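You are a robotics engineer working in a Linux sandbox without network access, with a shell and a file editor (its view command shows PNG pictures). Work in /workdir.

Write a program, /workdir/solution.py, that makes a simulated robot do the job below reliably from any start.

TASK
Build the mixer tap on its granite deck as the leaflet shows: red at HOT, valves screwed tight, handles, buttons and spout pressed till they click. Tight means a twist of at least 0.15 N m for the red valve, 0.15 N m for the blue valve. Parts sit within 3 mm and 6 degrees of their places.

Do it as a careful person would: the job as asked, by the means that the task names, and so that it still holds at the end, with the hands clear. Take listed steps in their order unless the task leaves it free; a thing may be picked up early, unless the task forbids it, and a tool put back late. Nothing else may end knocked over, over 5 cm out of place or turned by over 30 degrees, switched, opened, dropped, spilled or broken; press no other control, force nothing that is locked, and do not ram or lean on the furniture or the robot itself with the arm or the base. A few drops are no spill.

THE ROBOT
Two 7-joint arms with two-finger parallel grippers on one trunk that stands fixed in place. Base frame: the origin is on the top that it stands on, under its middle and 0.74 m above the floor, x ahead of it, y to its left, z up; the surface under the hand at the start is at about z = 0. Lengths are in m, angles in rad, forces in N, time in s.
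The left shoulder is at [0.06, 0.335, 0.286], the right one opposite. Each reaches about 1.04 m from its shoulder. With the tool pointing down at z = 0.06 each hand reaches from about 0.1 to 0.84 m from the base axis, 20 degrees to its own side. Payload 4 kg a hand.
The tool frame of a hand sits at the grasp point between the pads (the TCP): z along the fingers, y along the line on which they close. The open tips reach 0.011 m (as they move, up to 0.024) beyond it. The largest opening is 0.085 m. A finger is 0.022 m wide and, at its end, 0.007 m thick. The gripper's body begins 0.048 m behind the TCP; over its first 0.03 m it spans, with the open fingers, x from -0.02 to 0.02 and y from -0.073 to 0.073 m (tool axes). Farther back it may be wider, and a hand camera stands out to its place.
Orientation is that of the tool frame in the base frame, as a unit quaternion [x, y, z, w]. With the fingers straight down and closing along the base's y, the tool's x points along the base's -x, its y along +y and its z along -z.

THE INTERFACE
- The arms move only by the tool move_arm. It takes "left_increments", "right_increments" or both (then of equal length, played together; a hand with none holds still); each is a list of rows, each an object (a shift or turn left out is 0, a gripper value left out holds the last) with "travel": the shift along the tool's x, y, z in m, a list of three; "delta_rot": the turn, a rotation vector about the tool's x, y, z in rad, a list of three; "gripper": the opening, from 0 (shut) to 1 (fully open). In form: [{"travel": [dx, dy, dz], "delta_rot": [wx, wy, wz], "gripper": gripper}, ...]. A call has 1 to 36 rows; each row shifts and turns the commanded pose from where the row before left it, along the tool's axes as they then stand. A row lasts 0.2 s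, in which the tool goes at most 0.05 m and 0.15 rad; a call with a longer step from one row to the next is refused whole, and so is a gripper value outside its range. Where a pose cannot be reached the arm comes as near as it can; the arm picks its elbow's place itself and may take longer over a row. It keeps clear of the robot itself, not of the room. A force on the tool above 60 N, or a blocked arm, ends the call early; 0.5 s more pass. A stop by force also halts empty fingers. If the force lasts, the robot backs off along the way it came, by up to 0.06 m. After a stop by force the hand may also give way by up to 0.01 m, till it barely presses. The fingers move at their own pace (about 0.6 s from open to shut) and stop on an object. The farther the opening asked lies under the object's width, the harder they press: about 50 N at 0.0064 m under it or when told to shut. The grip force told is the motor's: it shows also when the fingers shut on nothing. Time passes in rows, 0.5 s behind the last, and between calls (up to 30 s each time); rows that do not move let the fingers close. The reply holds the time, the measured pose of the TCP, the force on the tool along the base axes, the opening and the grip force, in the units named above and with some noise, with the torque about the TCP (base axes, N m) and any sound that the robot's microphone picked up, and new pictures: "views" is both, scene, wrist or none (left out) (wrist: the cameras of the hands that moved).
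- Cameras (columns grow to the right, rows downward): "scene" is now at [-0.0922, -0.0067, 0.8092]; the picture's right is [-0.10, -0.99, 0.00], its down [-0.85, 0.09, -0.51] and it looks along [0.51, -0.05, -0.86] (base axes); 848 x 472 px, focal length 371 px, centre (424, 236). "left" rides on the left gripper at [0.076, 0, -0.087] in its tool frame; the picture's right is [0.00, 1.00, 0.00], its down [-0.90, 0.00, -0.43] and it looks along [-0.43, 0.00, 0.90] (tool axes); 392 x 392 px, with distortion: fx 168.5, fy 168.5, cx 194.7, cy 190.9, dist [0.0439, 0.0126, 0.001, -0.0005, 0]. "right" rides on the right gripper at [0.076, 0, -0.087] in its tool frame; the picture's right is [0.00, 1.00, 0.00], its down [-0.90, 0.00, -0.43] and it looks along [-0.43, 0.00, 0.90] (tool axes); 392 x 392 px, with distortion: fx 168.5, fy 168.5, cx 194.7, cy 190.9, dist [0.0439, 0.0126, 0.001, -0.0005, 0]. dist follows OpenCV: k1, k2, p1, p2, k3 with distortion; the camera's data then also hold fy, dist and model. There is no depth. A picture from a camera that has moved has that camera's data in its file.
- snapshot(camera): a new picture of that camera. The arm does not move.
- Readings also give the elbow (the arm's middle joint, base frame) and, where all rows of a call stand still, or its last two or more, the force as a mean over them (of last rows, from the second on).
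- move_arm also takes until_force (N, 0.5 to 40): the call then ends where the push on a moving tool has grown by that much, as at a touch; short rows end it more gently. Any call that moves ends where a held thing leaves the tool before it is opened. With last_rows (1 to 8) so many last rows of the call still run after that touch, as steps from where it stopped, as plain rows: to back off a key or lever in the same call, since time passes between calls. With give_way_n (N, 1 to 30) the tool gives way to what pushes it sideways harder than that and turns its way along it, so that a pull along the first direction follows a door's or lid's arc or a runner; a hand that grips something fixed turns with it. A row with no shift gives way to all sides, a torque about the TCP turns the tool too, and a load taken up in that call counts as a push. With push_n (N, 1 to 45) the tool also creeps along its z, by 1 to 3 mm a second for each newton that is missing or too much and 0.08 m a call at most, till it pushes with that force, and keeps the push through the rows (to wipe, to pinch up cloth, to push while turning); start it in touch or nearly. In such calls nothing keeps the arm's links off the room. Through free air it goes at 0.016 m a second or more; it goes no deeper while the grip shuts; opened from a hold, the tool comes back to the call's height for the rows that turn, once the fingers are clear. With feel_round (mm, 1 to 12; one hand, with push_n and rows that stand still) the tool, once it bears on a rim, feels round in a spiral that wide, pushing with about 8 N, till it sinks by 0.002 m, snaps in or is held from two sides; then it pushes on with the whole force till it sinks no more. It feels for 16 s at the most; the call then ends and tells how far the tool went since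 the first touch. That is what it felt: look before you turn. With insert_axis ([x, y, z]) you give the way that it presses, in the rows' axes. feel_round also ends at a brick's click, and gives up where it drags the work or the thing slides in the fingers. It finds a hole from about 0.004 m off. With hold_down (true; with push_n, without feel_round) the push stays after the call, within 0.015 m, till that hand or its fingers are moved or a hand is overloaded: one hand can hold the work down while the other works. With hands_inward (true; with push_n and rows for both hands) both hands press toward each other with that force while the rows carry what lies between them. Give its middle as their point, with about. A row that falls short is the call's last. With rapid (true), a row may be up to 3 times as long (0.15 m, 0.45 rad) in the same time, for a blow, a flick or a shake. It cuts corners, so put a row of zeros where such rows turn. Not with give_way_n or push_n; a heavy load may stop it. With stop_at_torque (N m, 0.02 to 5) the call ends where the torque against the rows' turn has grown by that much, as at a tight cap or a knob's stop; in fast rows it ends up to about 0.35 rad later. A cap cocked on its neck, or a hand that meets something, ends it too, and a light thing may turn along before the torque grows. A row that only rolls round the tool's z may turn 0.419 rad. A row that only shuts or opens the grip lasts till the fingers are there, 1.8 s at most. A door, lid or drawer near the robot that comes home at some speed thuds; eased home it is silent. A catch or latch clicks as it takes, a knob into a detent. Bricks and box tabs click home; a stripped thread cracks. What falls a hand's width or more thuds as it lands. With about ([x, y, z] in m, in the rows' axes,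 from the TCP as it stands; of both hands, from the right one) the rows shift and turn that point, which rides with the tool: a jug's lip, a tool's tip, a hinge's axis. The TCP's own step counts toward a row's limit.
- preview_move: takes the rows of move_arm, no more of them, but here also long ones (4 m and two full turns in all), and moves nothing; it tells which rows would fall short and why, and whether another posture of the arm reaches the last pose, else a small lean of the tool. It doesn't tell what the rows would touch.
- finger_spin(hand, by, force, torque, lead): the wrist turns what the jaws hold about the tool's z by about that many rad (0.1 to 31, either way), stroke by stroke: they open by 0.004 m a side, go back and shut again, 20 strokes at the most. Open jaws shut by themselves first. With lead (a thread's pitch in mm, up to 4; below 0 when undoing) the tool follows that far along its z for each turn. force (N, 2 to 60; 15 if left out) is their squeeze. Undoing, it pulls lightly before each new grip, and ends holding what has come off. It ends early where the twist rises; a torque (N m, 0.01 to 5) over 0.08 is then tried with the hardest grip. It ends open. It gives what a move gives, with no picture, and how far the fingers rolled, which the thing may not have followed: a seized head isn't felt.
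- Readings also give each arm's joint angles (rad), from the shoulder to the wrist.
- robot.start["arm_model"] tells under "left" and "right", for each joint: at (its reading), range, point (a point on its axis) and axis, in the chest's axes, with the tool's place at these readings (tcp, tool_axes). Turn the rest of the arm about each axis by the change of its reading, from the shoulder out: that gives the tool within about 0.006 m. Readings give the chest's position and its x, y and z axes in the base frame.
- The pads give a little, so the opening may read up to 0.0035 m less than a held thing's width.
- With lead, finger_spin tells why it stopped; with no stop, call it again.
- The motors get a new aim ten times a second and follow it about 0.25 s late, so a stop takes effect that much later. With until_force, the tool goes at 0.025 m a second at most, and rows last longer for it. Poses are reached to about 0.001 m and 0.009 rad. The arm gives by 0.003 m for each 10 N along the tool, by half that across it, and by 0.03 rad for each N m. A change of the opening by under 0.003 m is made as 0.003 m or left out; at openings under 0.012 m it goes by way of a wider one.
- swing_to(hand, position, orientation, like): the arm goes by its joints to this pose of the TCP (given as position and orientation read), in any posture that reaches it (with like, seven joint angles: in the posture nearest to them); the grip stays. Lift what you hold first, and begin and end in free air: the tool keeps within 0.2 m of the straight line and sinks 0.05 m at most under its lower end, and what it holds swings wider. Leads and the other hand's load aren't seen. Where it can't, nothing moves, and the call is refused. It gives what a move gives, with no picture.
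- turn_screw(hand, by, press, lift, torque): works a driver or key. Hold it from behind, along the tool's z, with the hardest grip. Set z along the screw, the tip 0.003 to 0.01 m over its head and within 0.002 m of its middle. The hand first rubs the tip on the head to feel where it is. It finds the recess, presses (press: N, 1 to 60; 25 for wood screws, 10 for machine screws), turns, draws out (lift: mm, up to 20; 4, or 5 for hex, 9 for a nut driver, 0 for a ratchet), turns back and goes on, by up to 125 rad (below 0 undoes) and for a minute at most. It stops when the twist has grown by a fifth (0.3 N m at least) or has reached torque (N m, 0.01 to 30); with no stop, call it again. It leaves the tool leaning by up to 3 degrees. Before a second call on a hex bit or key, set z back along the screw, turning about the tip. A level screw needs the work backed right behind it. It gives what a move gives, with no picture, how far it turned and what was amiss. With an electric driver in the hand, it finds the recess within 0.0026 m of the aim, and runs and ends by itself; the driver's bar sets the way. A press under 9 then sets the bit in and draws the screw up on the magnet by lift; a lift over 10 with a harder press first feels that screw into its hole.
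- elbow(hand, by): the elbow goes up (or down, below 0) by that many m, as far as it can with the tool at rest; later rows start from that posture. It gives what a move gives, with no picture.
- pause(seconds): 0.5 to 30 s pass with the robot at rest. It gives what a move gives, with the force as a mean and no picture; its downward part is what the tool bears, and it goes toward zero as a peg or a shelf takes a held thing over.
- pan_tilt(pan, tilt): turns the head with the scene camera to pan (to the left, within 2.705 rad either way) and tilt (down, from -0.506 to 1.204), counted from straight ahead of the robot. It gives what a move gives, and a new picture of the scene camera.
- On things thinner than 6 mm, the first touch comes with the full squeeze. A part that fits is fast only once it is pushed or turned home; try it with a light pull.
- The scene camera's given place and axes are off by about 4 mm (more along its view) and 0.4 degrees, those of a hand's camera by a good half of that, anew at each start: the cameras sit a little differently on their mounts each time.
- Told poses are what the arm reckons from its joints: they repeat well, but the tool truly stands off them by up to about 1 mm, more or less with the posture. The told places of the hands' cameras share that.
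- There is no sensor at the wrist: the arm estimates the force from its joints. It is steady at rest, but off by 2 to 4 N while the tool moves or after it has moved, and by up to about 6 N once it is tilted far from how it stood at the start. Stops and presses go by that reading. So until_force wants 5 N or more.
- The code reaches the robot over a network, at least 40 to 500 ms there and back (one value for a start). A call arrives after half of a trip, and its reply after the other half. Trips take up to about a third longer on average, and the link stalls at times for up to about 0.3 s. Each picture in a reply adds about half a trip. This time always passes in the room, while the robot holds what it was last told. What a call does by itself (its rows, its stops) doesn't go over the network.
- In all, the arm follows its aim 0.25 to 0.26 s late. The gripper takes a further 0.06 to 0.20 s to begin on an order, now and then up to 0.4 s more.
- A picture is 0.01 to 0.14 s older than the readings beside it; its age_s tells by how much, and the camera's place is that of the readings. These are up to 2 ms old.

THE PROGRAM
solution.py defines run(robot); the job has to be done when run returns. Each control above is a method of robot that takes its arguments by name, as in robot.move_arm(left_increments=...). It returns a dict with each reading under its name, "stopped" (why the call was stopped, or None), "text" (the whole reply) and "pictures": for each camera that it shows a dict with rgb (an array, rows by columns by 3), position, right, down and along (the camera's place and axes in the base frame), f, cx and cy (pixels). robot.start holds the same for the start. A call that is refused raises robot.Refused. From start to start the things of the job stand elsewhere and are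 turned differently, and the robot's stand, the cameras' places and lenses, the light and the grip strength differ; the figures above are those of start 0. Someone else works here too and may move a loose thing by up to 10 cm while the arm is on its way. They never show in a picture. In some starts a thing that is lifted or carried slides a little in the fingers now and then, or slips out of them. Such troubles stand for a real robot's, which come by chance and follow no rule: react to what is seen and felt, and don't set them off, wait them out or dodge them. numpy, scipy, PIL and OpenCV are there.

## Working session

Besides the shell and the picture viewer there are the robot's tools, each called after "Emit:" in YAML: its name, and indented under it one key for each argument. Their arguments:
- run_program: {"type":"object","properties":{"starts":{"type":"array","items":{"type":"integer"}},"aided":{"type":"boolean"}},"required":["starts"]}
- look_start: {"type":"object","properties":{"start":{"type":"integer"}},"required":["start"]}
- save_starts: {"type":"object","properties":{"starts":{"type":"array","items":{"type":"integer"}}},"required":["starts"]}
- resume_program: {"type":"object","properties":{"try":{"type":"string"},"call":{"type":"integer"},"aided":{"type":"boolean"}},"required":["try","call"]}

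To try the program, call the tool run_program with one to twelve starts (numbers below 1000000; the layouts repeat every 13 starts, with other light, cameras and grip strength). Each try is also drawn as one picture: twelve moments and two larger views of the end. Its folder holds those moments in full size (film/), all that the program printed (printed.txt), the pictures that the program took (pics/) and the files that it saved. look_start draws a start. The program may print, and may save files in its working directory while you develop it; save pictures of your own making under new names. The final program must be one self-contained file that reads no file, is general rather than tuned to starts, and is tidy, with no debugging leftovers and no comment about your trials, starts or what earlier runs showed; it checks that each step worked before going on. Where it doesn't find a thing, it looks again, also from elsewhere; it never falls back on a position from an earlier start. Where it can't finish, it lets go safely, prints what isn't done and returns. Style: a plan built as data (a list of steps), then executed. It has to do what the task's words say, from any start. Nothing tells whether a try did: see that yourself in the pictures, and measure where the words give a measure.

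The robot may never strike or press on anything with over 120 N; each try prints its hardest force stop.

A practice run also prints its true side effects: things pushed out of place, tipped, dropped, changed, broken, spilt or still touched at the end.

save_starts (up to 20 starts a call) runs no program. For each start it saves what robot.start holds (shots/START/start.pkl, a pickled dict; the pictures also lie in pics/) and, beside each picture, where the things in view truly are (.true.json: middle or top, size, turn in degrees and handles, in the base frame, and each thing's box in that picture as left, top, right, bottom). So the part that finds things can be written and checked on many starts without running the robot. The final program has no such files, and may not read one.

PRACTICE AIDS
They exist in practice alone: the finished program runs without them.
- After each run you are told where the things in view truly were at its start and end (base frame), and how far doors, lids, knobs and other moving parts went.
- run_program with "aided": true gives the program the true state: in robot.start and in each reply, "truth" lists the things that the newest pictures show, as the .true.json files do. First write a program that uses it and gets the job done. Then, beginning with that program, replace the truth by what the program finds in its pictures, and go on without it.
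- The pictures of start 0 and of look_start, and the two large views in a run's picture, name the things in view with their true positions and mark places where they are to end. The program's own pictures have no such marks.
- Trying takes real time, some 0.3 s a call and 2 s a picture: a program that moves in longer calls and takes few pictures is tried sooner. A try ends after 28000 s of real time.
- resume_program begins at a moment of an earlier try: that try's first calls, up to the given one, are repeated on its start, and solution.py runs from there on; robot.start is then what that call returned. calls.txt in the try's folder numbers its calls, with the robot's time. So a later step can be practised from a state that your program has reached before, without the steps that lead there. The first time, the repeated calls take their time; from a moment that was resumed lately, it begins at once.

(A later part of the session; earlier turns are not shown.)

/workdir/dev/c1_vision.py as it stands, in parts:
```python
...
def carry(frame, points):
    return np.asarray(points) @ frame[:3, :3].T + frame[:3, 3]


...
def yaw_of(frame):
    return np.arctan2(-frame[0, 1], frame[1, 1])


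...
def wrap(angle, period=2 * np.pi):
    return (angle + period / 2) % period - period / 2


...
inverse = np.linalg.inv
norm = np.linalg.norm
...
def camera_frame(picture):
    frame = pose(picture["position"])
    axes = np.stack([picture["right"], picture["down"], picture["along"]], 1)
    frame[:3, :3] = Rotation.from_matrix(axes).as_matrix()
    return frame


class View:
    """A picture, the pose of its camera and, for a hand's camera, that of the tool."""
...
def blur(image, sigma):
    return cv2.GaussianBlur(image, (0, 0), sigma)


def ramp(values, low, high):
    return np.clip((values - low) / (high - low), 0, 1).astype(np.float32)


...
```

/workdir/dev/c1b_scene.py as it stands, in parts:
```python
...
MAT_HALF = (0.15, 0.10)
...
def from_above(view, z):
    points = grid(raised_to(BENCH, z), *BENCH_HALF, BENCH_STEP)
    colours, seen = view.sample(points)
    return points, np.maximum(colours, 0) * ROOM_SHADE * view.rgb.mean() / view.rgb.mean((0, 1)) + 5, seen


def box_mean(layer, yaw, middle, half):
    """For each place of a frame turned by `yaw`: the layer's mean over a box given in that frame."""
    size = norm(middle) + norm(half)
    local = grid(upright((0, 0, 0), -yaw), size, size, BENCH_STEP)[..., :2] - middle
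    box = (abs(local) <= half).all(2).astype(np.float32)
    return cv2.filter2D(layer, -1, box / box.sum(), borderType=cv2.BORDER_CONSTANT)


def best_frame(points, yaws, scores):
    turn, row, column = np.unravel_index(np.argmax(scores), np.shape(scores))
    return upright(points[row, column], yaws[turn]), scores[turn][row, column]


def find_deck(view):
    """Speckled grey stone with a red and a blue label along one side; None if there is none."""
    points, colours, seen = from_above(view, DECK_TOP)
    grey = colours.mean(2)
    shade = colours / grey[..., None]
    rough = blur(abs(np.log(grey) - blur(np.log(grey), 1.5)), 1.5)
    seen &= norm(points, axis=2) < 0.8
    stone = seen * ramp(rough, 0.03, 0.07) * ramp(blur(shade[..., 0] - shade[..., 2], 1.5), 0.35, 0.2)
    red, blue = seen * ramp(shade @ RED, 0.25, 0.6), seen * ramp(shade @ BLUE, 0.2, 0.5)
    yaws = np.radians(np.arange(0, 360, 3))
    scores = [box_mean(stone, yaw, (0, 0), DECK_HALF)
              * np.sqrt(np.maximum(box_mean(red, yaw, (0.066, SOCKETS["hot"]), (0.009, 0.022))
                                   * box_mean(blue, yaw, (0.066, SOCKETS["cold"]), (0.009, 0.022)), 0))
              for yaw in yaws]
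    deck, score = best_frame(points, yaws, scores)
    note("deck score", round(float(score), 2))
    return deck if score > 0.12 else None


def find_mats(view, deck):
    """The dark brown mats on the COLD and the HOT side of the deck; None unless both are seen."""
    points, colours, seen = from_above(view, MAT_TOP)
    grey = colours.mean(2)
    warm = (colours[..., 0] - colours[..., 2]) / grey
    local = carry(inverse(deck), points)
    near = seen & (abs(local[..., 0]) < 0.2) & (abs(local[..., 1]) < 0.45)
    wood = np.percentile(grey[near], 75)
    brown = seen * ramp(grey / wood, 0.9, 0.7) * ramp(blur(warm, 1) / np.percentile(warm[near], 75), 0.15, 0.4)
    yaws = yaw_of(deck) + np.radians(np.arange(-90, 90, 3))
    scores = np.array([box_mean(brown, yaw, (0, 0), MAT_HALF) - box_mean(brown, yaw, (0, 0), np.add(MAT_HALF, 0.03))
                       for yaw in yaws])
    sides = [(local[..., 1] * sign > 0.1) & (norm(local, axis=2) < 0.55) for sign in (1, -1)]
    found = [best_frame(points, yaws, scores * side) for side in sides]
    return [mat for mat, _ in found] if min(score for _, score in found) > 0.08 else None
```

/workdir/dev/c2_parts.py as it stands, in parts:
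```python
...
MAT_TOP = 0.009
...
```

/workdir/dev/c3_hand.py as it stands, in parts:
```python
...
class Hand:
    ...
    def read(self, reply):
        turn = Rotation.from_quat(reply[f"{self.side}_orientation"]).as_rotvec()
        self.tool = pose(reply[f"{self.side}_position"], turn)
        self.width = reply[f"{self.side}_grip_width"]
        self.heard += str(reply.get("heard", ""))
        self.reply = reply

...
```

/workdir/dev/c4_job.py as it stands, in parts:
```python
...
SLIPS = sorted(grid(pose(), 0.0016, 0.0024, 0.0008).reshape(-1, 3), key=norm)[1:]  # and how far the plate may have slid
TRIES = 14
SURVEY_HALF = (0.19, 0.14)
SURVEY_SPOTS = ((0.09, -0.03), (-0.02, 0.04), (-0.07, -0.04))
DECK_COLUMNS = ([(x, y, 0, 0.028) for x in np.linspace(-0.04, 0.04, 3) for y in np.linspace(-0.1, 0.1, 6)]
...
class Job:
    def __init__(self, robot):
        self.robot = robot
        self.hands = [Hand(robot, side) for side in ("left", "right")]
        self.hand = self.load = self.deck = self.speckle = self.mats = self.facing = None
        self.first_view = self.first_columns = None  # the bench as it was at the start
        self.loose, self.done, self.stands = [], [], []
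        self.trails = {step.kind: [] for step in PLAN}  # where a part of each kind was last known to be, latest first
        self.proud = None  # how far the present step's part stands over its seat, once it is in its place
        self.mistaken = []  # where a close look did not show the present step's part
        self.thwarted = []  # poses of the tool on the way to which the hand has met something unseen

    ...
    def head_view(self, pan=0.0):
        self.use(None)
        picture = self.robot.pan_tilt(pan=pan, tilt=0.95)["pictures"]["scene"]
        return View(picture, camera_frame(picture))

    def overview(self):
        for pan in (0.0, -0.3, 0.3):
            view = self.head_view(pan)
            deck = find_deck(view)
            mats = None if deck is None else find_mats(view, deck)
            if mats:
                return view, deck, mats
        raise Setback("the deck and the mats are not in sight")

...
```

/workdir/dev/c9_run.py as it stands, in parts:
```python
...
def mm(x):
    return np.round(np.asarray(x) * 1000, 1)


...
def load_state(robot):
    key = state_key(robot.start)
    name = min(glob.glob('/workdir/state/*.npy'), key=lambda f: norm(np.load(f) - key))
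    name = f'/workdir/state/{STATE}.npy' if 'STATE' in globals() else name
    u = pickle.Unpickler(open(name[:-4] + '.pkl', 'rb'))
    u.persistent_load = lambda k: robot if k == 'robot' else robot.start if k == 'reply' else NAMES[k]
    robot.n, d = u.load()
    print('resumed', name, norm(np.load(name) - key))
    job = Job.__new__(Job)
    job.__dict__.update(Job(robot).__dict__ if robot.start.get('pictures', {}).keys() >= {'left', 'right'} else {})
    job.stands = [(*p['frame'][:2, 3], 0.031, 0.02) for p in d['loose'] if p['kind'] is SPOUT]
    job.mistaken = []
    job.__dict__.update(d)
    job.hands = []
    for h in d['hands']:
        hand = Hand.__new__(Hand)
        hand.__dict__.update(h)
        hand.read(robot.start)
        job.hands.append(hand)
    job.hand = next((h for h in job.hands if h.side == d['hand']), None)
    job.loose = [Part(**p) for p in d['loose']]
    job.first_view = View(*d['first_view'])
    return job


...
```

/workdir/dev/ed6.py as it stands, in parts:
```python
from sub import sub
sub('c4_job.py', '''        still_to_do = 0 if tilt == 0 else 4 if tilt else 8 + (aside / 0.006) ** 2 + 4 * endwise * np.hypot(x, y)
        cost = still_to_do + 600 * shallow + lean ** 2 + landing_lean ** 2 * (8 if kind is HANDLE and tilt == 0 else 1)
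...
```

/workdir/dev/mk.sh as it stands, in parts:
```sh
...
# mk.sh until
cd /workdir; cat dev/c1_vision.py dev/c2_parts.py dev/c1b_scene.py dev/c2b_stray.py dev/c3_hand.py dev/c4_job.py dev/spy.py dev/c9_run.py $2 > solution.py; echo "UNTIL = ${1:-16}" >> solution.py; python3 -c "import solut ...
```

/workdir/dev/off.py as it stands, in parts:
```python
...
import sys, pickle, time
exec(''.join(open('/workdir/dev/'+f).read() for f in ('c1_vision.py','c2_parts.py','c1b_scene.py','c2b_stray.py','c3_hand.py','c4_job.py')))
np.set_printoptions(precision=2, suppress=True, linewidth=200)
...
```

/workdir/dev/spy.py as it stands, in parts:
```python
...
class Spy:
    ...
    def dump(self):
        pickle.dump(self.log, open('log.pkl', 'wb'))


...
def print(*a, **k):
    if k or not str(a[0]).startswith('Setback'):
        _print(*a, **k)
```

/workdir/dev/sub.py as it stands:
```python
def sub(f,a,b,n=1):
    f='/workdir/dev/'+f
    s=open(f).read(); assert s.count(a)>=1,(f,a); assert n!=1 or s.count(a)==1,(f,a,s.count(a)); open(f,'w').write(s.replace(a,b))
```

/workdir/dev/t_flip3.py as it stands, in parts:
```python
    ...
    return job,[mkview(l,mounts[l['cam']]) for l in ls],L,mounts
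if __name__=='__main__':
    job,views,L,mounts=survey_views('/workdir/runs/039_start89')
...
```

```bash
cd /workdir/dev; cat > t_mats.py <<'E'
from off import *
import json,glob,os,re
from PIL import Image
note=lambda *a:None
def load(f):
    p=json.load(open(f[:-4]+'.json')); p['rgb']=np.array(Image.open(f).convert('RGB')); return p
seen={}
for d in sorted(glob.glob('/workdir/runs/*_start*')):
    fs=sorted(glob.glob(d+'/pics/00[5-9]_scene.png'))
    if fs and int(d.split('/')[-1][:3])>=13: seen.setdefault(int(d.split('start')[1]),fs[0])
src=open('c1b_scene.py').read()
exec(src[src.index('def find_mats'):].replace('def find_mats','def raw').split('    sides =')[0]+'    return points, yaws, scores, local\n')
out={}
for s,f in sorted(seen.items(),key=lambda kv:(kv[0]%13,kv[0]))[int(sys.argv[1])::2]:
    p=load(f); v=View(p,camera_frame(p)); deck=find_deck(v)
    if deck is None: print(s,'nodeck'); continue
    points,yaws,scores,local=raw(v,deck)
    line=f'{s%13:2d} {s:3d}'
    for sign in (1,-1):
        old=(local[...,1]*sign>0.1)&(norm(local,axis=2)<0.55)
        new=(abs(local[...,1]*sign-0.3)<0.15)&(abs(local[...,0])<0.17)
        m,sc=best_frame(points,yaws,scores*new)
        far=norm(points-m[:3,3],axis=2)>0.08
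        l=carry(inverse(deck),m[:3,3])
        line+=f' | {l[0]*1000:4.0f} {l[1]*1000:4.0f} y{np.degrees(wrap(yaw_of(m)-yaw_of(deck),np.pi)):4.0f} s{sc:.2f} new{(scores*new*far).max():.2f} old{(scores*old*far).max():.2f}'
    print(line,flush=True)
E
(OMP_NUM_THREADS=1 timeout 500 python3 t_mats.py 0 > /tmp/m0 & OMP_NUM_THREADS=1 timeout 500 python3 t_mats.py 1 > /tmp/m1; wait); sort -n /tmp/m0 /tmp/m1
```

```text
 0   0 |   -8  321 y   6 s0.26 new0.15 old0.15 |  108 -275 y   6 s0.22 new0.14 old0.14
 0  13 |  -10  318 y   6 s0.27 new0.17 old0.17 |  107 -271 y   6 s0.20 new0.14 old0.14
 0  26 |   -8  321 y   6 s0.26 new0.17 old0.17 |  106 -273 y   6 s0.18 new0.14 old0.14
 0  39 |   -6  323 y   6 s0.25 new0.16 old0.16 |  104 -276 y   6 s0.22 new0.14 old0.14
 0  52 |   -7  317 y   6 s0.28 new0.17 old0.17 |  103 -271 y   6 s0.19 new0.14 old0.14
 0  65 |  -21  321 y   9 s0.26 new0.17 old0.17 |  116 -272 y   9 s0.21 new0.13 old0.13
 0  78 |  -24  316 y   9 s0.27 new0.17 old0.17 |  119 -274 y   9 s0.19 new0.14 old0.14
 0  91 |  -22  318 y   9 s0.27 new0.16 old0.16 |  116 -268 y   9 s0.21 new0.14 old0.14
 0 104 |   -8  321 y   6 s0.27 new0.16 old0.16 |  104 -276 y   6 s0.21 new0.14 old0.14
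 0 117 |  -24  316 y   9 s0.27 new0.17 old0.17 |  120 -267 y   9 s0.19 new0.15 old0.15
deck score 0.25
deck score 0.29
deck score 0.32
deck score 0.32
deck score 0.32
deck score 0.33
deck score 0.33
deck score 0.33
deck score 0.34
deck score 0.34
deck score 0.35
deck score 0.36
deck score 0.36
deck score 0.36
deck score 0.37
deck score 0.37
deck score 0.37
deck score 0.38
deck score 0.38
deck score 0.38
deck score 0.38
deck score 0.39
deck score 0.39
deck score 0.39
deck score 0.4
deck score 0.4
deck score 0.41
deck score 0.41
deck score 0.41
deck score 0.42
deck score 0.42
deck score 0.42
deck score 0.43
deck score 0.43
deck score 0.43
deck score 0.43
deck score 0.43
deck score 0.43
deck score 0.43
deck score 0.44
deck score 0.44
deck score 0.44
deck score 0.44
deck score 0.44
deck score 0.45
deck score 0.45
deck score 0.45
deck score 0.45
deck score 0.45
deck score 0.45
deck score 0.46
deck score 0.46
deck score 0.46
deck score 0.46
deck score 0.46
deck score 0.47
deck score 0.47
deck score 0.47
deck score 0.48
deck score 0.48
deck score 0.48
deck score 0.48
deck score 0.48
deck score 0.49
deck score 0.5
deck score 0.5
deck score 0.5
deck score 0.5
deck score 0.5
deck score 0.5
deck score 0.52
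deck score 0.52
deck score 0.53
deck score 0.53
deck score 0.54
deck score 0.54
deck score 0.54
deck score 0.54
deck score 0.55
deck score 0.55
deck score 0.55
deck score 0.55
deck score 0.56
deck score 0.56
deck score 0.56
deck score 0.56
deck score 0.56
deck score 0.56
deck score 0.56
deck score 0.56
deck score 0.57
deck score 0.57
deck score 0.59
deck score 0.59
deck score 0.6
deck score 0.6
deck score 0.6
deck score 0.64
 1   1 |   15  286 y  -3 s0.28 new0.15 old0.15 |   30 -280 y   9 s0.21 new0.15 old0.15
 1  14 |   13  284 y  -3 s0.26 new0.15 old0.15 |   28 -278 y   9 s0.21 new0.13 old0.13
 1  40 |   13  288 y  -3 s0.28 new0.16 old0.16 |   30 -280 y   9 s0.22 new0.15 old0.15
 1  53 |   15  286 y  -3 s0.27 new0.15 old0.15 |   25 -280 y   9 s0.21 new0.15 old0.15
 1  66 |   13  288 y   0 s0.25 new0.15 old0.15 |   30 -284 y   9 s0.21 new0.15 old0.15
 1  79 |   15  286 y  -3 s0.28 new0.15 old0.15 |   28 -278 y   9 s0.21 new0.15 old0.15
 1  92 |   13  288 y  -3 s0.26 new0.15 old0.15 |   30 -284 y   9 s0.21 new0.14 old0.14
 1 105 |   15  286 y  -3 s0.28 new0.15 old0.15 |   28 -282 y   9 s0.21 new0.15 old0.15
 1 118 |   15  291 y  -3 s0.27 new0.15 old0.15 |   30 -280 y   9 s0.22 new0.15 old0.15
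 2   2 | -105  256 y  21 s0.22 new0.13 old0.14 |  119 -318 y  12 s0.23 new0.14 old0.16
 2  15 | -102  257 y  21 s0.25 new0.14 old0.15 |  119 -318 y  15 s0.22 new0.14 old0.14
 2  28 | -103  253 y  21 s0.22 new0.13 old0.14 |  123 -319 y  15 s0.24 new0.14 old0.14
 2  41 | -102  257 y  21 s0.22 new0.14 old0.14 |  120 -314 y  15 s0.23 new0.14 old0.15
 2  54 | -101  254 y  21 s0.26 new0.14 old0.15 |  121 -316 y  15 s0.23 new0.14 old0.14
 2  67 | -105  256 y  21 s0.24 new0.13 old0.15 |  121 -316 y  15 s0.24 new0.14 old0.15
 2  80 | -102  257 y  21 s0.24 new0.14 old0.15 |  118 -315 y  12 s0.24 new0.15 old0.15
 2  93 | -102  257 y  21 s0.25 new0.14 old0.15 |  115 -316 y  12 s0.23 new0.14 old0.14
 2 106 | -102  257 y  21 s0.22 new0.14 old0.14 |  118 -315 y  15 s0.23 new0.14 old0.14
 2 119 | -103  253 y  21 s0.23 new0.13 old0.14 |  123 -319 y  15 s0.25 new0.14 old0.17
 3   3 |   -9  303 y   6 s0.26 new0.16 old0.16 |   99 -283 y   6 s0.21 new0.14 old0.14
 3  42 |   -9  303 y   6 s0.27 new0.16 old0.16 |   97 -285 y   6 s0.23 new0.13 old0.13
 3  55 |   -7  302 y   6 s0.27 new0.17 old0.17 |   96 -281 y   6 s0.21 new0.13 old0.13
 3  68 |   -8  306 y   6 s0.27 new0.17 old0.17 |   96 -281 y   6 s0.22 new0.14 old0.14
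 3  81 |   -9  303 y   6 s0.27 new0.16 old0.16 |   99 -283 y   6 s0.23 new0.14 old0.14
 3  94 |   -8  306 y   6 s0.25 new0.15 old0.15 |   94 -284 y   6 s0.23 new0.13 old0.13
 3 107 |   -5  304 y   6 s0.25 new0.15 old0.15 |   96 -281 y   6 s0.22 new0.13 old0.13
 3 120 |   -5  304 y   6 s0.25 new0.17 old0.17 |   96 -281 y   6 s0.21 new0.14 old0.14
 4  17 |   39  261 y  -3 s0.22 new0.16 old0.16 |    1 -355 y  -3 s0.25 new0.15 old0.15
 4  43 |   37  259 y  -3 s0.20 new0.15 old0.15 |    3 -353 y  -3 s0.24 new0.15 old0.15
 4  82 |   39  261 y  -3 s0.21 new0.16 old0.16 |    1 -355 y  -3 s0.24 new0.15 old0.15
 4  95 |   37  255 y  -3 s0.22 new0.15 old0.15 |    3 -357 y  -3 s0.25 new0.15 old0.15
 4 108 |   37  259 y  -3 s0.20 new0.15 old0.15 |    3 -357 y  -3 s0.25 new0.15 old0.15
 5   5 |   24  285 y  -9 s0.26 new0.14 old0.20 |  -51 -320 y  -3 s0.23 new0.14 old0.14
 5  18 |   12  282 y  -6 s0.25 new0.15 old0.15 |  -34 -325 y   0 s0.24 new0.15 old0.15
 5  31 |    9  283 y  -6 s0.25 new0.15 old0.19 |  -34 -325 y   0 s0.22 new0.14 old0.14
 5  44 |   11  279 y  -6 s0.27 new0.15 old0.17 |  -31 -326 y   0 s0.25 new0.15 old0.15
 5  57 |   21  285 y  -9 s0.25 new0.14 old0.17 |  -48 -320 y  -3 s0.24 new0.14 old0.14
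 5  70 |   12  282 y  -6 s0.26 new0.13 old0.20 |  -31 -326 y   0 s0.24 new0.15 old0.15
 5  83 |   12  282 y  -6 s0.24 new0.14 old0.18 |  -37 -328 y   0 s0.24 new0.14 old0.15
 5  96 |   11  279 y  -6 s0.25 new0.14 old0.19 |  -34 -328 y   0 s0.25 new0.14 old0.14
 5 109 |   12  282 y  -6 s0.25 new0.14 old0.16 |  -37 -325 y   0 s0.23 new0.14 old0.14
 5 122 |    6  286 y  -6 s0.24 new0.15 old0.19 |  -37 -328 y   0 s0.23 new0.14 old0.14
 6   6 |   14  294 y  -3 s0.24 new0.15 old0.15 |   81 -267 y   9 s0.21 new0.14 old0.14
 6 110 |   20  296 y  -6 s0.20 new0.14 old0.14 |   79 -269 y   9 s0.23 new0.13 old0.13
 6 123 |   18  294 y  -3 s0.18 new0.14 old0.14 |   81 -262 y   9 s0.21 new0.13 old0.13
 7   7 |   25  313 y -15 s0.26 new0.16 old0.20 | -124 -277 y -12 s0.23 new0.13 old0.14
 7  20 |   24  310 y -15 s0.26 new0.16 old0.17 | -120 -275 y -12 s0.24 new0.12 old0.14
 7  59 |   10  308 y -12 s0.27 new0.15 old0.20 | -107 -287 y  -9 s0.23 new0.13 old0.14
 7  72 |   11  311 y -12 s0.26 new0.15 old0.20 | -110 -286 y  -9 s0.22 new0.13 old0.14
 7  85 |   11  311 y -12 s0.27 new0.15 old0.17 | -109 -283 y  -9 s0.25 new0.13 old0.15
 7  98 |   11  311 y -12 s0.25 new0.14 old0.19 | -106 -284 y  -9 s0.22 new0.13 old0.15
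 7 124 |   22  314 y -15 s0.26 new0.15 old0.20 | -122 -281 y -12 s0.21 new0.13 old0.14
 8   8 |  -64  298 y   9 s0.25 new0.16 old0.16 |  -30 -314 y   6 s0.24 new0.14 old0.14
 8  21 |  -52  298 y   6 s0.26 new0.16 old0.18 |  -44 -312 y   6 s0.25 new0.14 old0.14
 8  60 |  -67  295 y   9 s0.25 new0.15 old0.19 |  -30 -317 y   6 s0.24 new0.14 old0.14
 8  73 |  -52  304 y   6 s0.25 new0.16 old0.16 |  -44 -312 y   6 s0.23 new0.14 old0.14
 8  86 |  -55  304 y   6 s0.25 new0.16 old0.16 |  -50 -309 y   6 s0.24 new0.14 old0.14
 8  99 |  -67  295 y   9 s0.25 new0.15 old0.17 |  -30 -317 y   9 s0.24 new0.14 old0.14
 8 125 |  -64  292 y   6 s0.25 new0.16 old0.19 |  -30 -317 y   6 s0.23 new0.14 old0.17
 9   9 |    6  308 y   6 s0.26 new0.17 old0.17 |   69 -272 y   9 s0.20 new0.14 old0.14
 9  61 |    5  316 y   3 s0.22 new0.15 old0.15 |   67 -274 y   9 s0.21 new0.14 old0.14
 9  74 |    6  308 y   6 s0.22 new0.14 old0.15 |   64 -268 y   9 s0.22 new0.14 old0.14
 9 113 |  -11  301 y   9 s0.26 new0.15 old0.15 |   79 -269 y  12 s0.19 new0.14 old0.14
 9 126 |    6  308 y   6 s0.27 new0.17 old0.17 |   67 -270 y   9 s0.21 new0.15 old0.15
10  10 |   49  298 y  -3 s0.27 new0.16 old0.16 |   26 -314 y  -6 s0.20 new0.15 old0.15
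10  23 |   43  298 y  -3 s0.26 new0.16 old0.16 |   25 -317 y  -6 s0.22 new0.14 old0.14
10  62 |   46  295 y  -3 s0.28 new0.16 old0.18 |   26 -314 y  -6 s0.21 new0.15 old0.15
10  75 |   48  295 y  -3 s0.27 new0.15 old0.19 |   23 -311 y  -6 s0.19 new0.16 old0.18
10  88 |   46  301 y  -3 s0.26 new0.16 old0.18 |   26 -314 y  -6 s0.20 new0.15 old0.15
10 101 |   46  301 y  -3 s0.25 new0.16 old0.16 |   29 -311 y  -6 s0.19 new0.15 old0.15
10 114 |   46  295 y  -3 s0.27 new0.16 old0.16 |   26 -311 y  -6 s0.22 new0.14 old0.14
10 127 |   46  301 y  -3 s0.26 new0.15 old0.19 |  -39 -283 y  84 s0.17 new0.16 old0.18
11  11 |  -72  263 y   6 s0.25 new0.15 old0.15 |   -9 -278 y   3 s0.20 new0.15 old0.15
11  24 |  -71  266 y   6 s0.24 new0.15 old0.15 |  -10 -274 y   3 s0.19 new0.14 old0.14
11  37 |  -86  259 y   9 s0.24 new0.16 old0.16 |    1 -279 y   6 s0.20 new0.14 old0.14
11  50 |  -85  255 y   9 s0.25 new0.15 old0.15 |   -9 -257 y  18 s0.18 new0.14 old0.14
11  63 |  -72  263 y   6 s0.26 new0.15 old0.15 |  -10 -274 y   3 s0.22 new0.15 old0.15
11  76 |  -84  257 y   9 s0.25 new0.15 old0.15 |    5 -289 y   6 s0.21 new0.15 old0.15
11  89 |  -72  263 y   6 s0.25 new0.15 old0.15 |   -5 -278 y   3 s0.19 new0.15 old0.15
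11 102 |  -70  261 y   6 s0.26 new0.14 old0.14 |   -9 -278 y   3 s0.21 new0.15 old0.15
11 115 |  -73  267 y   6 s0.25 new0.15 old0.15 |   -9 -278 y   3 s0.20 new0.15 old0.15
11 128 |  -88  257 y   9 s0.25 new0.15 old0.15 |    2 -283 y   6 s0.21 new0.15 old0.15
12  12 |  -12  290 y   9 s0.27 new0.17 old0.17 |   80 -273 y  24 s0.18 new0.15 old0.15
12  64 |  -13  288 y   9 s0.28 new0.17 old0.17 |  104 -280 y  12 s0.21 new0.15 old0.15
12  77 |   -9  284 y   9 s0.25 new0.15 old0.15 |   80 -258 y  24 s0.18 new0.15 old0.15
12  90 |  -11  286 y   9 s0.27 new0.17 old0.17 |  104 -280 y  12 s0.19 new0.15 old0.15
12 103 |   -9  288 y   9 s0.25 new0.16 old0.16 |  104 -276 y  12 s0.19 new0.16 old0.16
12 116 |  -13  284 y   9 s0.28 new0.16 old0.16 |  102 -278 y  15 s0.22 new0.15 old0.15
```

```bash
cd /workdir/dev; cat > t_mats2.py <<'E'
from off import *
import json,glob,os,re
from PIL import Image
def note(*a): pass
import off; off.note=note
def load(f):
    p=json.load(open(f[:-4]+'.json')); p['rgb']=np.array(Image.open(f).convert('RGB')); return p
seen={}
for d in sorted(glob.glob('/workdir/runs/*_start*')):
    fs=sorted(glob.glob(d+'/pics/00[5-9]_scene.png'))
    if fs and int(d.split('/')[-1][:3])>=13: seen.setdefault(int(d.split('start')[1]),fs[0])
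if not os.path.exists('headviews.pkl'):
    D={}
    for s,f in seen.items():
        p=load(f); D[s]=(f,find_deck(View(p,camera_frame(p))))
    pickle.dump(D,open('headviews.pkl','wb'))
D=pickle.load(open('headviews.pkl','rb'))
if __name__=='__main__':
  rows=[]
  for s in (127,50,77,123):
    f,deck=D[s]; p=load(f); v=View(p,camera_frame(p))
    points, colours, seen = from_above(v, MAT_TOP)
    grey = colours.mean(2); warm = (colours[..., 0] - colours[..., 2]) / grey
    local = carry(inverse(deck), points)
    near = seen & (abs(local[..., 0]) < 0.2) & (abs(local[..., 1]) < 0.45)
    wood = np.percentile(grey[near], 75); w=blur(warm, 1) / np.percentile(warm[near], 75)
    brown = seen * ramp(grey / wood, 0.9, 0.7) * ramp(w, 0.15, 0.4)
    g=lambda a:np.repeat(np.clip(a,0,255)[...,None],3,2)
    rows.append(np.hstack([a[20:290,60:440][::-1,::-1] for a in (np.clip(colours[...,::-1],0,255),g(grey/wood*200),g(w*200),g(brown*255))]))
  cv2.imwrite('/workdir/v/mats1.png',np.vstack(rows).astype(np.uint8))
E
python3 t_mats2.py
```

```text
(no output)
```

View /workdir/v/mats1.png

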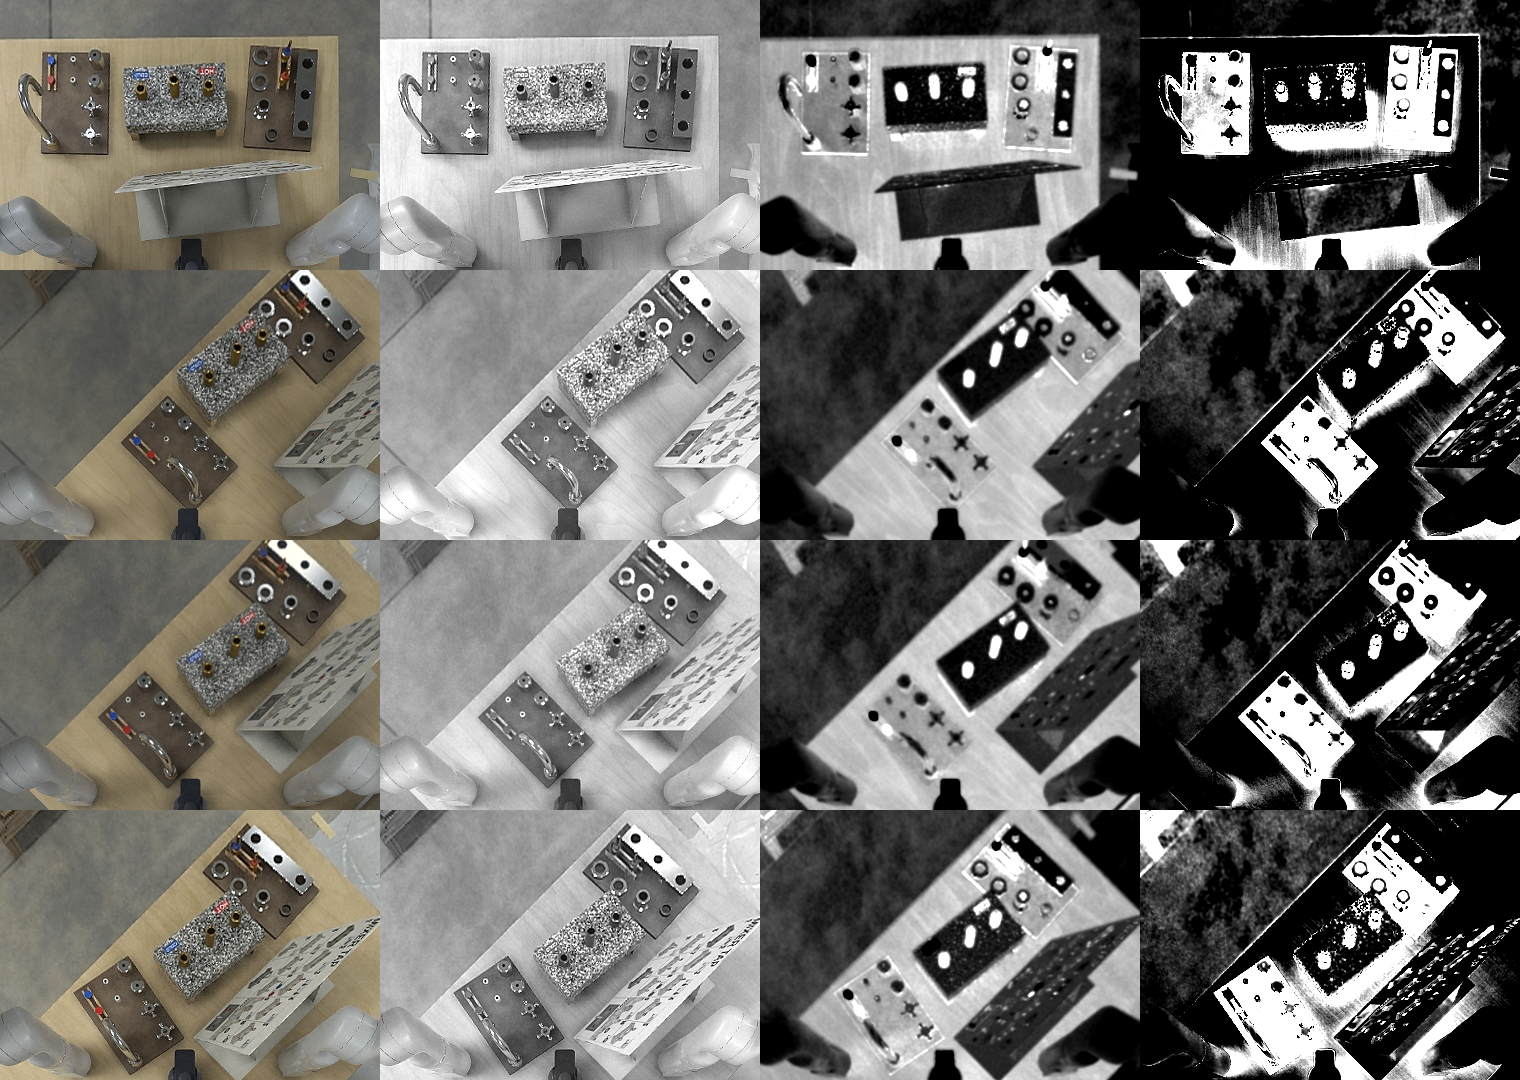

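```bash
cd /workdir/dev; cat > ed7.py <<'E'
from sub import sub
sub('c1b_scene.py', '''    yaws = yaw_of(deck) + np.radians(np.arange(-90, 90, 3))
    scores = np.array([box_mean(brown, yaw, (0, 0), MAT_HALF) - box_mean(brown, yaw, (0, 0), np.add(MAT_HALF, 0.03))
                       for yaw in yaws])
    sides = [(local[..., 1] * sign > 0.1) & (norm(local, axis=2) < 0.55) for sign in (1, -1)]
    found = [best_frame(points, yaws, scores * side) for side in sides]
''', '''    red = np.log(colours[..., 0])
    rim = seen * np.clip((blur(red, 3) - red) / 0.1, -1, 1)  # a mat has a sharp outline, a shadow has none
    layer, yaws = brown + 2.5 * rim, yaw_of(deck) + np.radians(np.arange(-60, 61, 3))
    scores = np.array([box_mean(layer, yaw, (0, 0), MAT_HALF) - box_mean(layer, yaw, (0, 0), np.add(MAT_HALF, 0.03))
                       for yaw in yaws])
    sides = [(abs(local[..., :2] - (0, 0.32 * sign)) < (0.24, 0.16)).all(2) for sign in (1, -1)]
    found = [best_frame(points, yaws, scores * side) for side in sides]
''')
E
python3 ed7.py; cat > t_mats3.py <<'E'
from t_mats2 import *
src=open('c1b_scene.py').read()
exec(src[src.index('def find_mats'):].replace('def find_mats','def raw').split('    found =')[0]+'    return points, yaws, scores, sides\n')
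R=[]
for s,(f,deck) in sorted(D.items())[int(sys.argv[1])::2]:
    p=load(f); v=View(p,camera_frame(p))
    points,yaws,scores,sides=raw(v,deck)
    row=[s]
    for side in sides:
        m,sc=best_frame(points,yaws,scores*side)
        far=(norm(points-m[:3,3],axis=2)>0.05)[None]|(abs(wrap(yaws-yaw_of(m),np.pi))>0.3)[:,None,None]
        row+=[*mm(m[:2,3]),np.degrees(yaw_of(m)),sc,(scores*side*far).max()]
    R.append(row)
np.save(f'/tmp/mats{sys.argv[1]}.npy',R)
E
cat > t_mats4.py <<'E'
import numpy as np
np.set_printoptions(precision=2,suppress=True,linewidth=200)
R=np.vstack([np.load(f'/tmp/mats{i}.npy') for i in (0,1)])
for k in range(13):
    r=R[R[:,0]%13==k]; med=np.median(r,0); dev=abs(r-med).max(0)
    print(k,len(r),'cold',med[1:4].round(),'dev',dev[1:4].round(),'min',r[:,4].min().round(2),'ratio',(r[:,5]/r[:,4]).max().round(2),'| hot',med[6:9].round(),'dev',dev[6:9].round(),'min',r[:,9].min().round(2),'ratio',(r[:,10]/r[:,9]).max().round(2))
print(R[R[:,0]==127])
E
(OMP_NUM_THREADS=1 timeout 500 python3 t_mats3.py 0 & OMP_NUM_THREADS=1 timeout 500 python3 t_mats3.py 1; wait); python3 t_mats4.py
```

```text
0 10 cold [237. 116.  42.] dev [12. 10.  3.] min 0.76 ratio 0.58 | hot [ 678. -298.   42.] dev [15. 10.  0.] min 0.43 ratio 0.77
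1 9 cold [243.  36.  42.] dev [9. 6. 3.] min 0.67 ratio 0.59 | hot [ 654. -357.   54.] dev [30. 36.  0.] min 0.45 ratio 0.77
2 10 cold [450. 284.  -0.] dev [12.  4.  0.] min 0.58 ratio 0.56 | hot [ 453. -332.   -6.] dev [12.  8.  3.] min 0.59 ratio 0.69
3 8 cold [261.  96.  42.] dev [9. 9. 0.] min 0.76 ratio 0.59 | hot [ 692. -316.   42.] dev [10.  8.  0.] min 0.47 ratio 0.71
4 5 cold [261.  93.  45.] dev [12.  3.  0.] min 0.73 ratio 0.55 | hot [ 696. -345.   45.] dev [12.  6.  0.] min 0.53 ratio 0.65
5 10 cold [448. 384.   0.] dev [8. 6. 0.] min 0.58 ratio 0.56 | hot [ 466. -228.    6.] dev [10.  3.  0.] min 0.49 ratio 0.66
6 3 cold [198. 168.  33.] dev [ 3. 12.  3.] min 0.72 ratio 0.61 | hot [ 600. -234.   48.] dev [ 0. 21.  0.] min 0.46 ratio 0.82
7 7 cold [441. 396.  -0.] dev [12.  9.  3.] min 0.65 ratio 0.56 | hot [ 450. -210.    3.] dev [18.  6.  0.] min 0.57 ratio 0.59
8 7 cold [447. 282.   3.] dev [9. 6. 0.] min 0.62 ratio 0.58 | hot [ 420. -336.    3.] dev [12.  6.  3.] min 0.53 ratio 0.72
9 5 cold [255.  93.  45.] dev [12.  9.  0.] min 0.76 ratio 0.6 | hot [ 654. -300.   48.] dev [24. 18.  0.] min 0.48 ratio 0.85
10 8 cold [507. 342.   0.] dev [12. 18.  3.] min 0.63 ratio 0.58 | hot [ 519. -274.   -3.] dev [18. 20.  3.] min 0.47 ratio 0.77
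11 10 cold [258.  24.  45.] dev [9. 6. 0.] min 0.68 ratio 0.59 | hot [ 622. -326.   42.] dev [26. 44.  3.] min 0.41 ratio 0.9
12 6 cold [248. 100.  45.] dev [10. 10.  0.] min 0.8 ratio 0.63 | hot [ 670. -288.   48.] dev [16.  6.  3.] min 0.5 ratio 0.7
[[ 127.    507.    342.     -0.      0.68    0.37  525.   -276.     -3.      0.47    0.36]]
```

```bash
cd /workdir/dev; cat > ed8.py <<'E'
from sub import sub
s=open('c1b_scene.py').read()
a=s.index("    brown = seen * ramp(grey / wood"); b=s.index("    scores = np.array([box_mean(layer")
s=s[:a]+'''    brown = seen * ramp(blur(warm, 1) / np.percentile(warm[near], 75), 0.15, 0.4)
    darker = np.log((blur(grey * brown, 3) + 0.1) / (blur(brown, 3) * grey + 0.1))
    rim = np.clip(darker / 0.1, -1, 1)  # a mat has a sharp outline, a shadow has none
    layer = brown * (ramp(grey / wood, 0.9, 0.7) + 2.5 * rim)
    yaws = yaw_of(deck) + np.radians(np.arange(-60, 61, 3))
'''+s[b:]
open('c1b_scene.py','w').write(s)
E
python3 ed8.py; (OMP_NUM_THREADS=1 timeout 500 python3 t_mats3.py 0 & OMP_NUM_THREADS=1 timeout 500 python3 t_mats3.py 1; wait); python3 t_mats4.py
```

```text
0 10 cold [237. 116.  42.] dev [12. 10.  3.] min 0.74 ratio 0.62 | hot [ 680. -300.   42.] dev [16. 12.  0.] min 0.45 ratio 0.65
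1 9 cold [243.  36.  42.] dev [9. 6. 3.] min 0.66 ratio 0.6 | hot [ 654. -357.   54.] dev [15. 12.  0.] min 0.46 ratio 0.6
2 10 cold [448. 284.  -0.] dev [10.  4.  0.] min 0.55 ratio 0.58 | hot [ 453. -332.   -6.] dev [12.  4.  3.] min 0.56 ratio 0.6
3 8 cold [262.  96.  42.] dev [8. 9. 0.] min 0.74 ratio 0.64 | hot [ 692. -320.   42.] dev [22.  8.  0.] min 0.49 ratio 0.66
4 5 cold [261.  93.  45.] dev [9. 3. 0.] min 0.69 ratio 0.59 | hot [ 696. -345.   45.] dev [15.  6.  0.] min 0.5 ratio 0.58
5 10 cold [448. 384.   0.] dev [8. 6. 0.] min 0.55 ratio 0.58 | hot [ 468. -228.    6.] dev [9. 6. 0.] min 0.52 ratio 0.61
6 3 cold [198. 168.  33.] dev [ 3. 12.  3.] min 0.72 ratio 0.62 | hot [ 603. -234.   48.] dev [ 3. 18.  0.] min 0.5 ratio 0.65
7 7 cold [441. 396.  -0.] dev [12.  9.  0.] min 0.61 ratio 0.58 | hot [ 450. -210.    3.] dev [18.  9.  0.] min 0.52 ratio 0.59
8 7 cold [447. 282.   3.] dev [9. 6. 0.] min 0.56 ratio 0.6 | hot [ 420. -336.    3.] dev [9. 9. 3.] min 0.57 ratio 0.64
9 5 cold [255.  93.  45.] dev [12.  9.  0.] min 0.68 ratio 0.62 | hot [ 666. -318.   48.] dev [18.  6.  0.] min 0.44 ratio 0.66
10 8 cold [506. 342.   0.] dev [10. 18.  0.] min 0.6 ratio 0.61 | hot [ 520. -273.   -3.] dev [16. 15.  3.] min 0.48 ratio 0.62
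11 10 cold [258.  24.  45.] dev [9. 6. 0.] min 0.71 ratio 0.59 | hot [ 648. -357.   42.] dev [21. 15.  0.] min 0.41 ratio 0.76
12 6 cold [248. 100.  45.] dev [10. 10.  0.] min 0.78 ratio 0.65 | hot [ 670. -288.   48.] dev [16.  6.  3.] min 0.44 ratio 0.68
[[ 127.    507.    342.     -0.      0.62    0.37  525.   -279.     -0.      0.48    0.3 ]]
```

```bash
cd /workdir/dev; cat > ed9.py <<'E'
from sub import sub
sub('c1b_scene.py', "in found) > 0.08 else None", "in found) > 0.22 else None")
sub('c4_job.py', '''    def overview(self):
        for pan in (0.0, -0.3, 0.3):
            view = self.head_view(pan)
''', '''    def overview(self):
        """A view of the head with the deck and the mats in it. Each new try is made with the head turned otherwise."""
        for _ in PANS:
            view = self.head_view(PANS[self.overviews % len(PANS)])
            self.overviews += 1
''')
sub('c4_job.py', '''TRIES = 14
''', '''TRIES = 14
PANS = (0.0, -0.3, 0.3)
''')
sub('c4_job.py', '''        self.loose, self.done, self.stands = [], [], []
''', '''        self.overviews = 0
        self.loose, self.done, self.stands = [], [], []
''')
sub('c9_run.py', "    job.mistaken = []\n", "    job.mistaken = []\n    job.overviews = 1\n")
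E
python3 ed9.py; cat > t_dk4.py <<'E'
from t_mats2 import *
src=open('c1b_scene.py').read()
exec(src[src.index('def find_deck'):].replace('def find_deck','def raw').split('    deck, score =')[0]+'    return points, yaws, np.array(scores)\n')
R=[]
for s,(f,deck) in sorted(D.items())[int(sys.argv[1])::2]:
    p=load(f); v=View(p,camera_frame(p))
    points,yaws,scores=raw(v)
    m,sc=best_frame(points,yaws,scores)
    far=(norm(points-m[:3,3],axis=2)>0.05)[None]|(abs(wrap(yaws-yaw_of(m)))>0.35)[:,None,None]
    R.append([s,*mm(m[:2,3]),np.degrees(yaw_of(m)),sc,(scores*far).max()])
np.save(f'/tmp/dk{sys.argv[1]}.npy',R)
E
(OMP_NUM_THREADS=1 timeout 500 python3 t_dk4.py 0 & OMP_NUM_THREADS=1 timeout 500 python3 t_dk4.py 1; wait); python3 - <<'E'
import numpy as np
np.set_printoptions(precision=2,suppress=True,linewidth=200)
R=np.vstack([np.load(f'/tmp/dk{i}.npy') for i in (0,1)])
for k in range(13):
    r=R[R[:,0]%13==k]; med=np.median(r,0); dev=abs(r-med).max(0)
    print(k,len(r),med[1:4].round(),'dev',dev[1:4].round(),'min',r[:,4].min().round(2),'ratio',(r[:,5]/r[:,4]).max().round(2))
E
sed -n '/^def find_mats/,$p' c1b_scene.py
```

```text
0 10 [ 432. -138.   36.] dev [15.  9.  3.] min 0.29 ratio 0.44
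1 9 [ 435. -177.   45.] dev [12.  9.  0.] min 0.39 ratio 0.36
2 10 [453.   8. -21.] dev [12.  4.  0.] min 0.33 ratio 0.3
3 8 [ 446. -146.   36.] dev [10.  8.  0.] min 0.32 ratio 0.32
4 5 [ 429. -108.   48.] dev [12.  6.  0.] min 0.43 ratio 0.31
5 10 [466. 100.   6.] dev [10.  8.  3.] min 0.35 ratio 0.36
6 3 [369. -75.  39.] dev [ 3. 15.  0.] min 0.38 ratio 0.33
7 7 [495.  90.  12.] dev [15.  9.  3.] min 0.32 ratio 0.32
8 7 [483. -21.  -6.] dev [12.  3.  3.] min 0.32 ratio 0.33
9 5 [ 444. -150.   39.] dev [15.  3.  3.] min 0.33 ratio 0.35
10 8 [477.  39.   3.] dev [15. 15.  0.] min 0.34 ratio 0.31
11 10 [ 480. -135.   39.] dev [9. 9. 3.] min 0.25 ratio 0.45
12 6 [ 423. -123.   36.] dev [12.  6.  0.] min 0.43 ratio 0.25
def find_mats(view, deck):
    """The dark brown mats on the COLD and the HOT side of the deck; None unless both are seen."""
    points, colours, seen = from_above(view, MAT_TOP)
    grey = colours.mean(2)
    warm = (colours[..., 0] - colours[..., 2]) / grey
    local = carry(inverse(deck), points)
    near = seen & (abs(local[..., 0]) < 0.2) & (abs(local[..., 1]) < 0.45)
    wood = np.percentile(grey[near], 75)
    brown = seen * ramp(blur(warm, 1) / np.percentile(warm[near], 75), 0.15, 0.4)
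    darker = np.log((blur(grey * brown, 3) + 0.1) / (blur(brown, 3) * grey + 0.1))
    rim = np.clip(darker / 0.1, -1, 1)  # a mat has a sharp outline, a shadow has none
    layer = brown * (ramp(grey / wood, 0.9, 0.7) + 2.5 * rim)
    yaws = yaw_of(deck) + np.radians(np.arange(-60, 61, 3))
    scores = np.array([box_mean(layer, yaw, (0, 0), MAT_HALF) - box_mean(layer, yaw, (0, 0), np.add(MAT_HALF, 0.03))
                       for yaw in yaws])
    sides = [(abs(local[..., :2] - (0, 0.32 * sign)) < (0.24, 0.16)).all(2) for sign in (1, -1)]
    found = [best_frame(points, yaws, scores * side) for side in sides]
    return [mat for mat, _ in found] if min(score for _, score in found) > 0.22 else None
```

```bash
cd /workdir && cat dev/final.sh && dev/final.sh && awk 'length>120' solution.py | wc -l && grep -c 'note(' solution.py; wc -l solution.py; diff solution.py dev/final_052.py
```

```text
#!/bin/bash
# builds the clean solution.py
cd /workdir; cat dev/c1_vision.py dev/c2_parts.py dev/c1b_scene.py dev/c2b_stray.py dev/c3_hand.py dev/c4_job.py | grep -v '^ *note(' > solution.py; python3 -c "import solution"
0
0
2211 solution.py
764,769c764,766
<     brown = seen * ramp(blur(warm, 1) / np.percentile(warm[near], 75), 0.15, 0.4)
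<     darker = np.log((blur(grey * brown, 3) + 0.1) / (blur(brown, 3) * grey + 0.1))
<     rim = np.clip(darker / 0.1, -1, 1)  # a mat has a sharp outline, a shadow has none
<     layer = brown * (ramp(grey / wood, 0.9, 0.7) + 2.5 * rim)
<     yaws = yaw_of(deck) + np.radians(np.arange(-60, 61, 3))
<     scores = np.array([box_mean(layer, yaw, (0, 0), MAT_HALF) - box_mean(layer, yaw, (0, 0), np.add(MAT_HALF, 0.03))
---
>     brown = seen * ramp(grey / wood, 0.9, 0.7) * ramp(blur(warm, 1) / np.percentile(warm[near], 75), 0.15, 0.4)
>     yaws = yaw_of(deck) + np.radians(np.arange(-90, 90, 3))
>     scores = np.array([box_mean(brown, yaw, (0, 0), MAT_HALF) - box_mean(brown, yaw, (0, 0), np.add(MAT_HALF, 0.03))
771c768
<     sides = [(abs(local[..., :2] - (0, 0.32 * sign)) < (0.24, 0.16)).all(2) for sign in (1, -1)]
---
>     sides = [(local[..., 1] * sign > 0.1) & (norm(local, axis=2) < 0.55) for sign in (1, -1)]
773c770
<     return [mat for mat, _ in found] if min(score for _, score in found) > 0.22 else None
---
>     return [mat for mat, _ in found] if min(score for _, score in found) > 0.08 else None
1305d1301
< PANS = (0.0, -0.3, 0.3)
1431d1426
<         self.overviews = 0
1446,1449c1441,1442
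<         """A view of the head with the deck and the mats in it. Each new try is made with the head turned otherwise."""
<         for _ in PANS:
<             view = self.head_view(PANS[self.overviews % len(PANS)])
<             self.overviews += 1
---
>         for pan in (0.0, -0.3, 0.3):
>             view = self.head_view(pan)
```

```bash
cd /workdir && cp solution.py dev/final_054.py && sed -n 1436,1470p solution.py
```

```text
        self.thwarted = []  # poses of the tool on the way to which the hand has met something unseen

    # ---- The room

    def head_view(self, pan=0.0):
        self.use(None)
        picture = self.robot.pan_tilt(pan=pan, tilt=0.95)["pictures"]["scene"]
        return View(picture, camera_frame(picture))

    def overview(self):
        """A view of the head with the deck and the mats in it. Each new try is made with the head turned otherwise."""
        for _ in PANS:
            view = self.head_view(PANS[self.overviews % len(PANS)])
            self.overviews += 1
            deck = find_deck(view)
            mats = None if deck is None else find_mats(view, deck)
            if mats:
                return view, deck, mats
        raise Setback("the deck and the mats are not in sight")

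    def known(self):
        return self.loose + [Part(step.kind, step.frame(self.deck, step.seat)) for step in self.done]

    def from_robot(self, spot):
        """How far a spot on the bench is from the foot of the trunk or of an arm."""
        return min(norm((spot - foot)[:2]) for foot in [0] + [hand.shoulder for hand in self.hands])

    def columns(self, but=None):
        """All that a hand has to keep clear of."""
        cold, hot = (mat[:3, 3] for mat in self.mats)
        row = upright((cold + hot) / 2, np.arctan2(*(cold - hot)[:2] * (-1, 1)))
        return np.vstack([carry_columns(self.deck, DECK_COLUMNS), carry_columns(row, LEAFLET_COLUMNS)]
                         + self.stands + [part.columns for part in self.known() if part is not but])

    def around(self, step, but=None):
```

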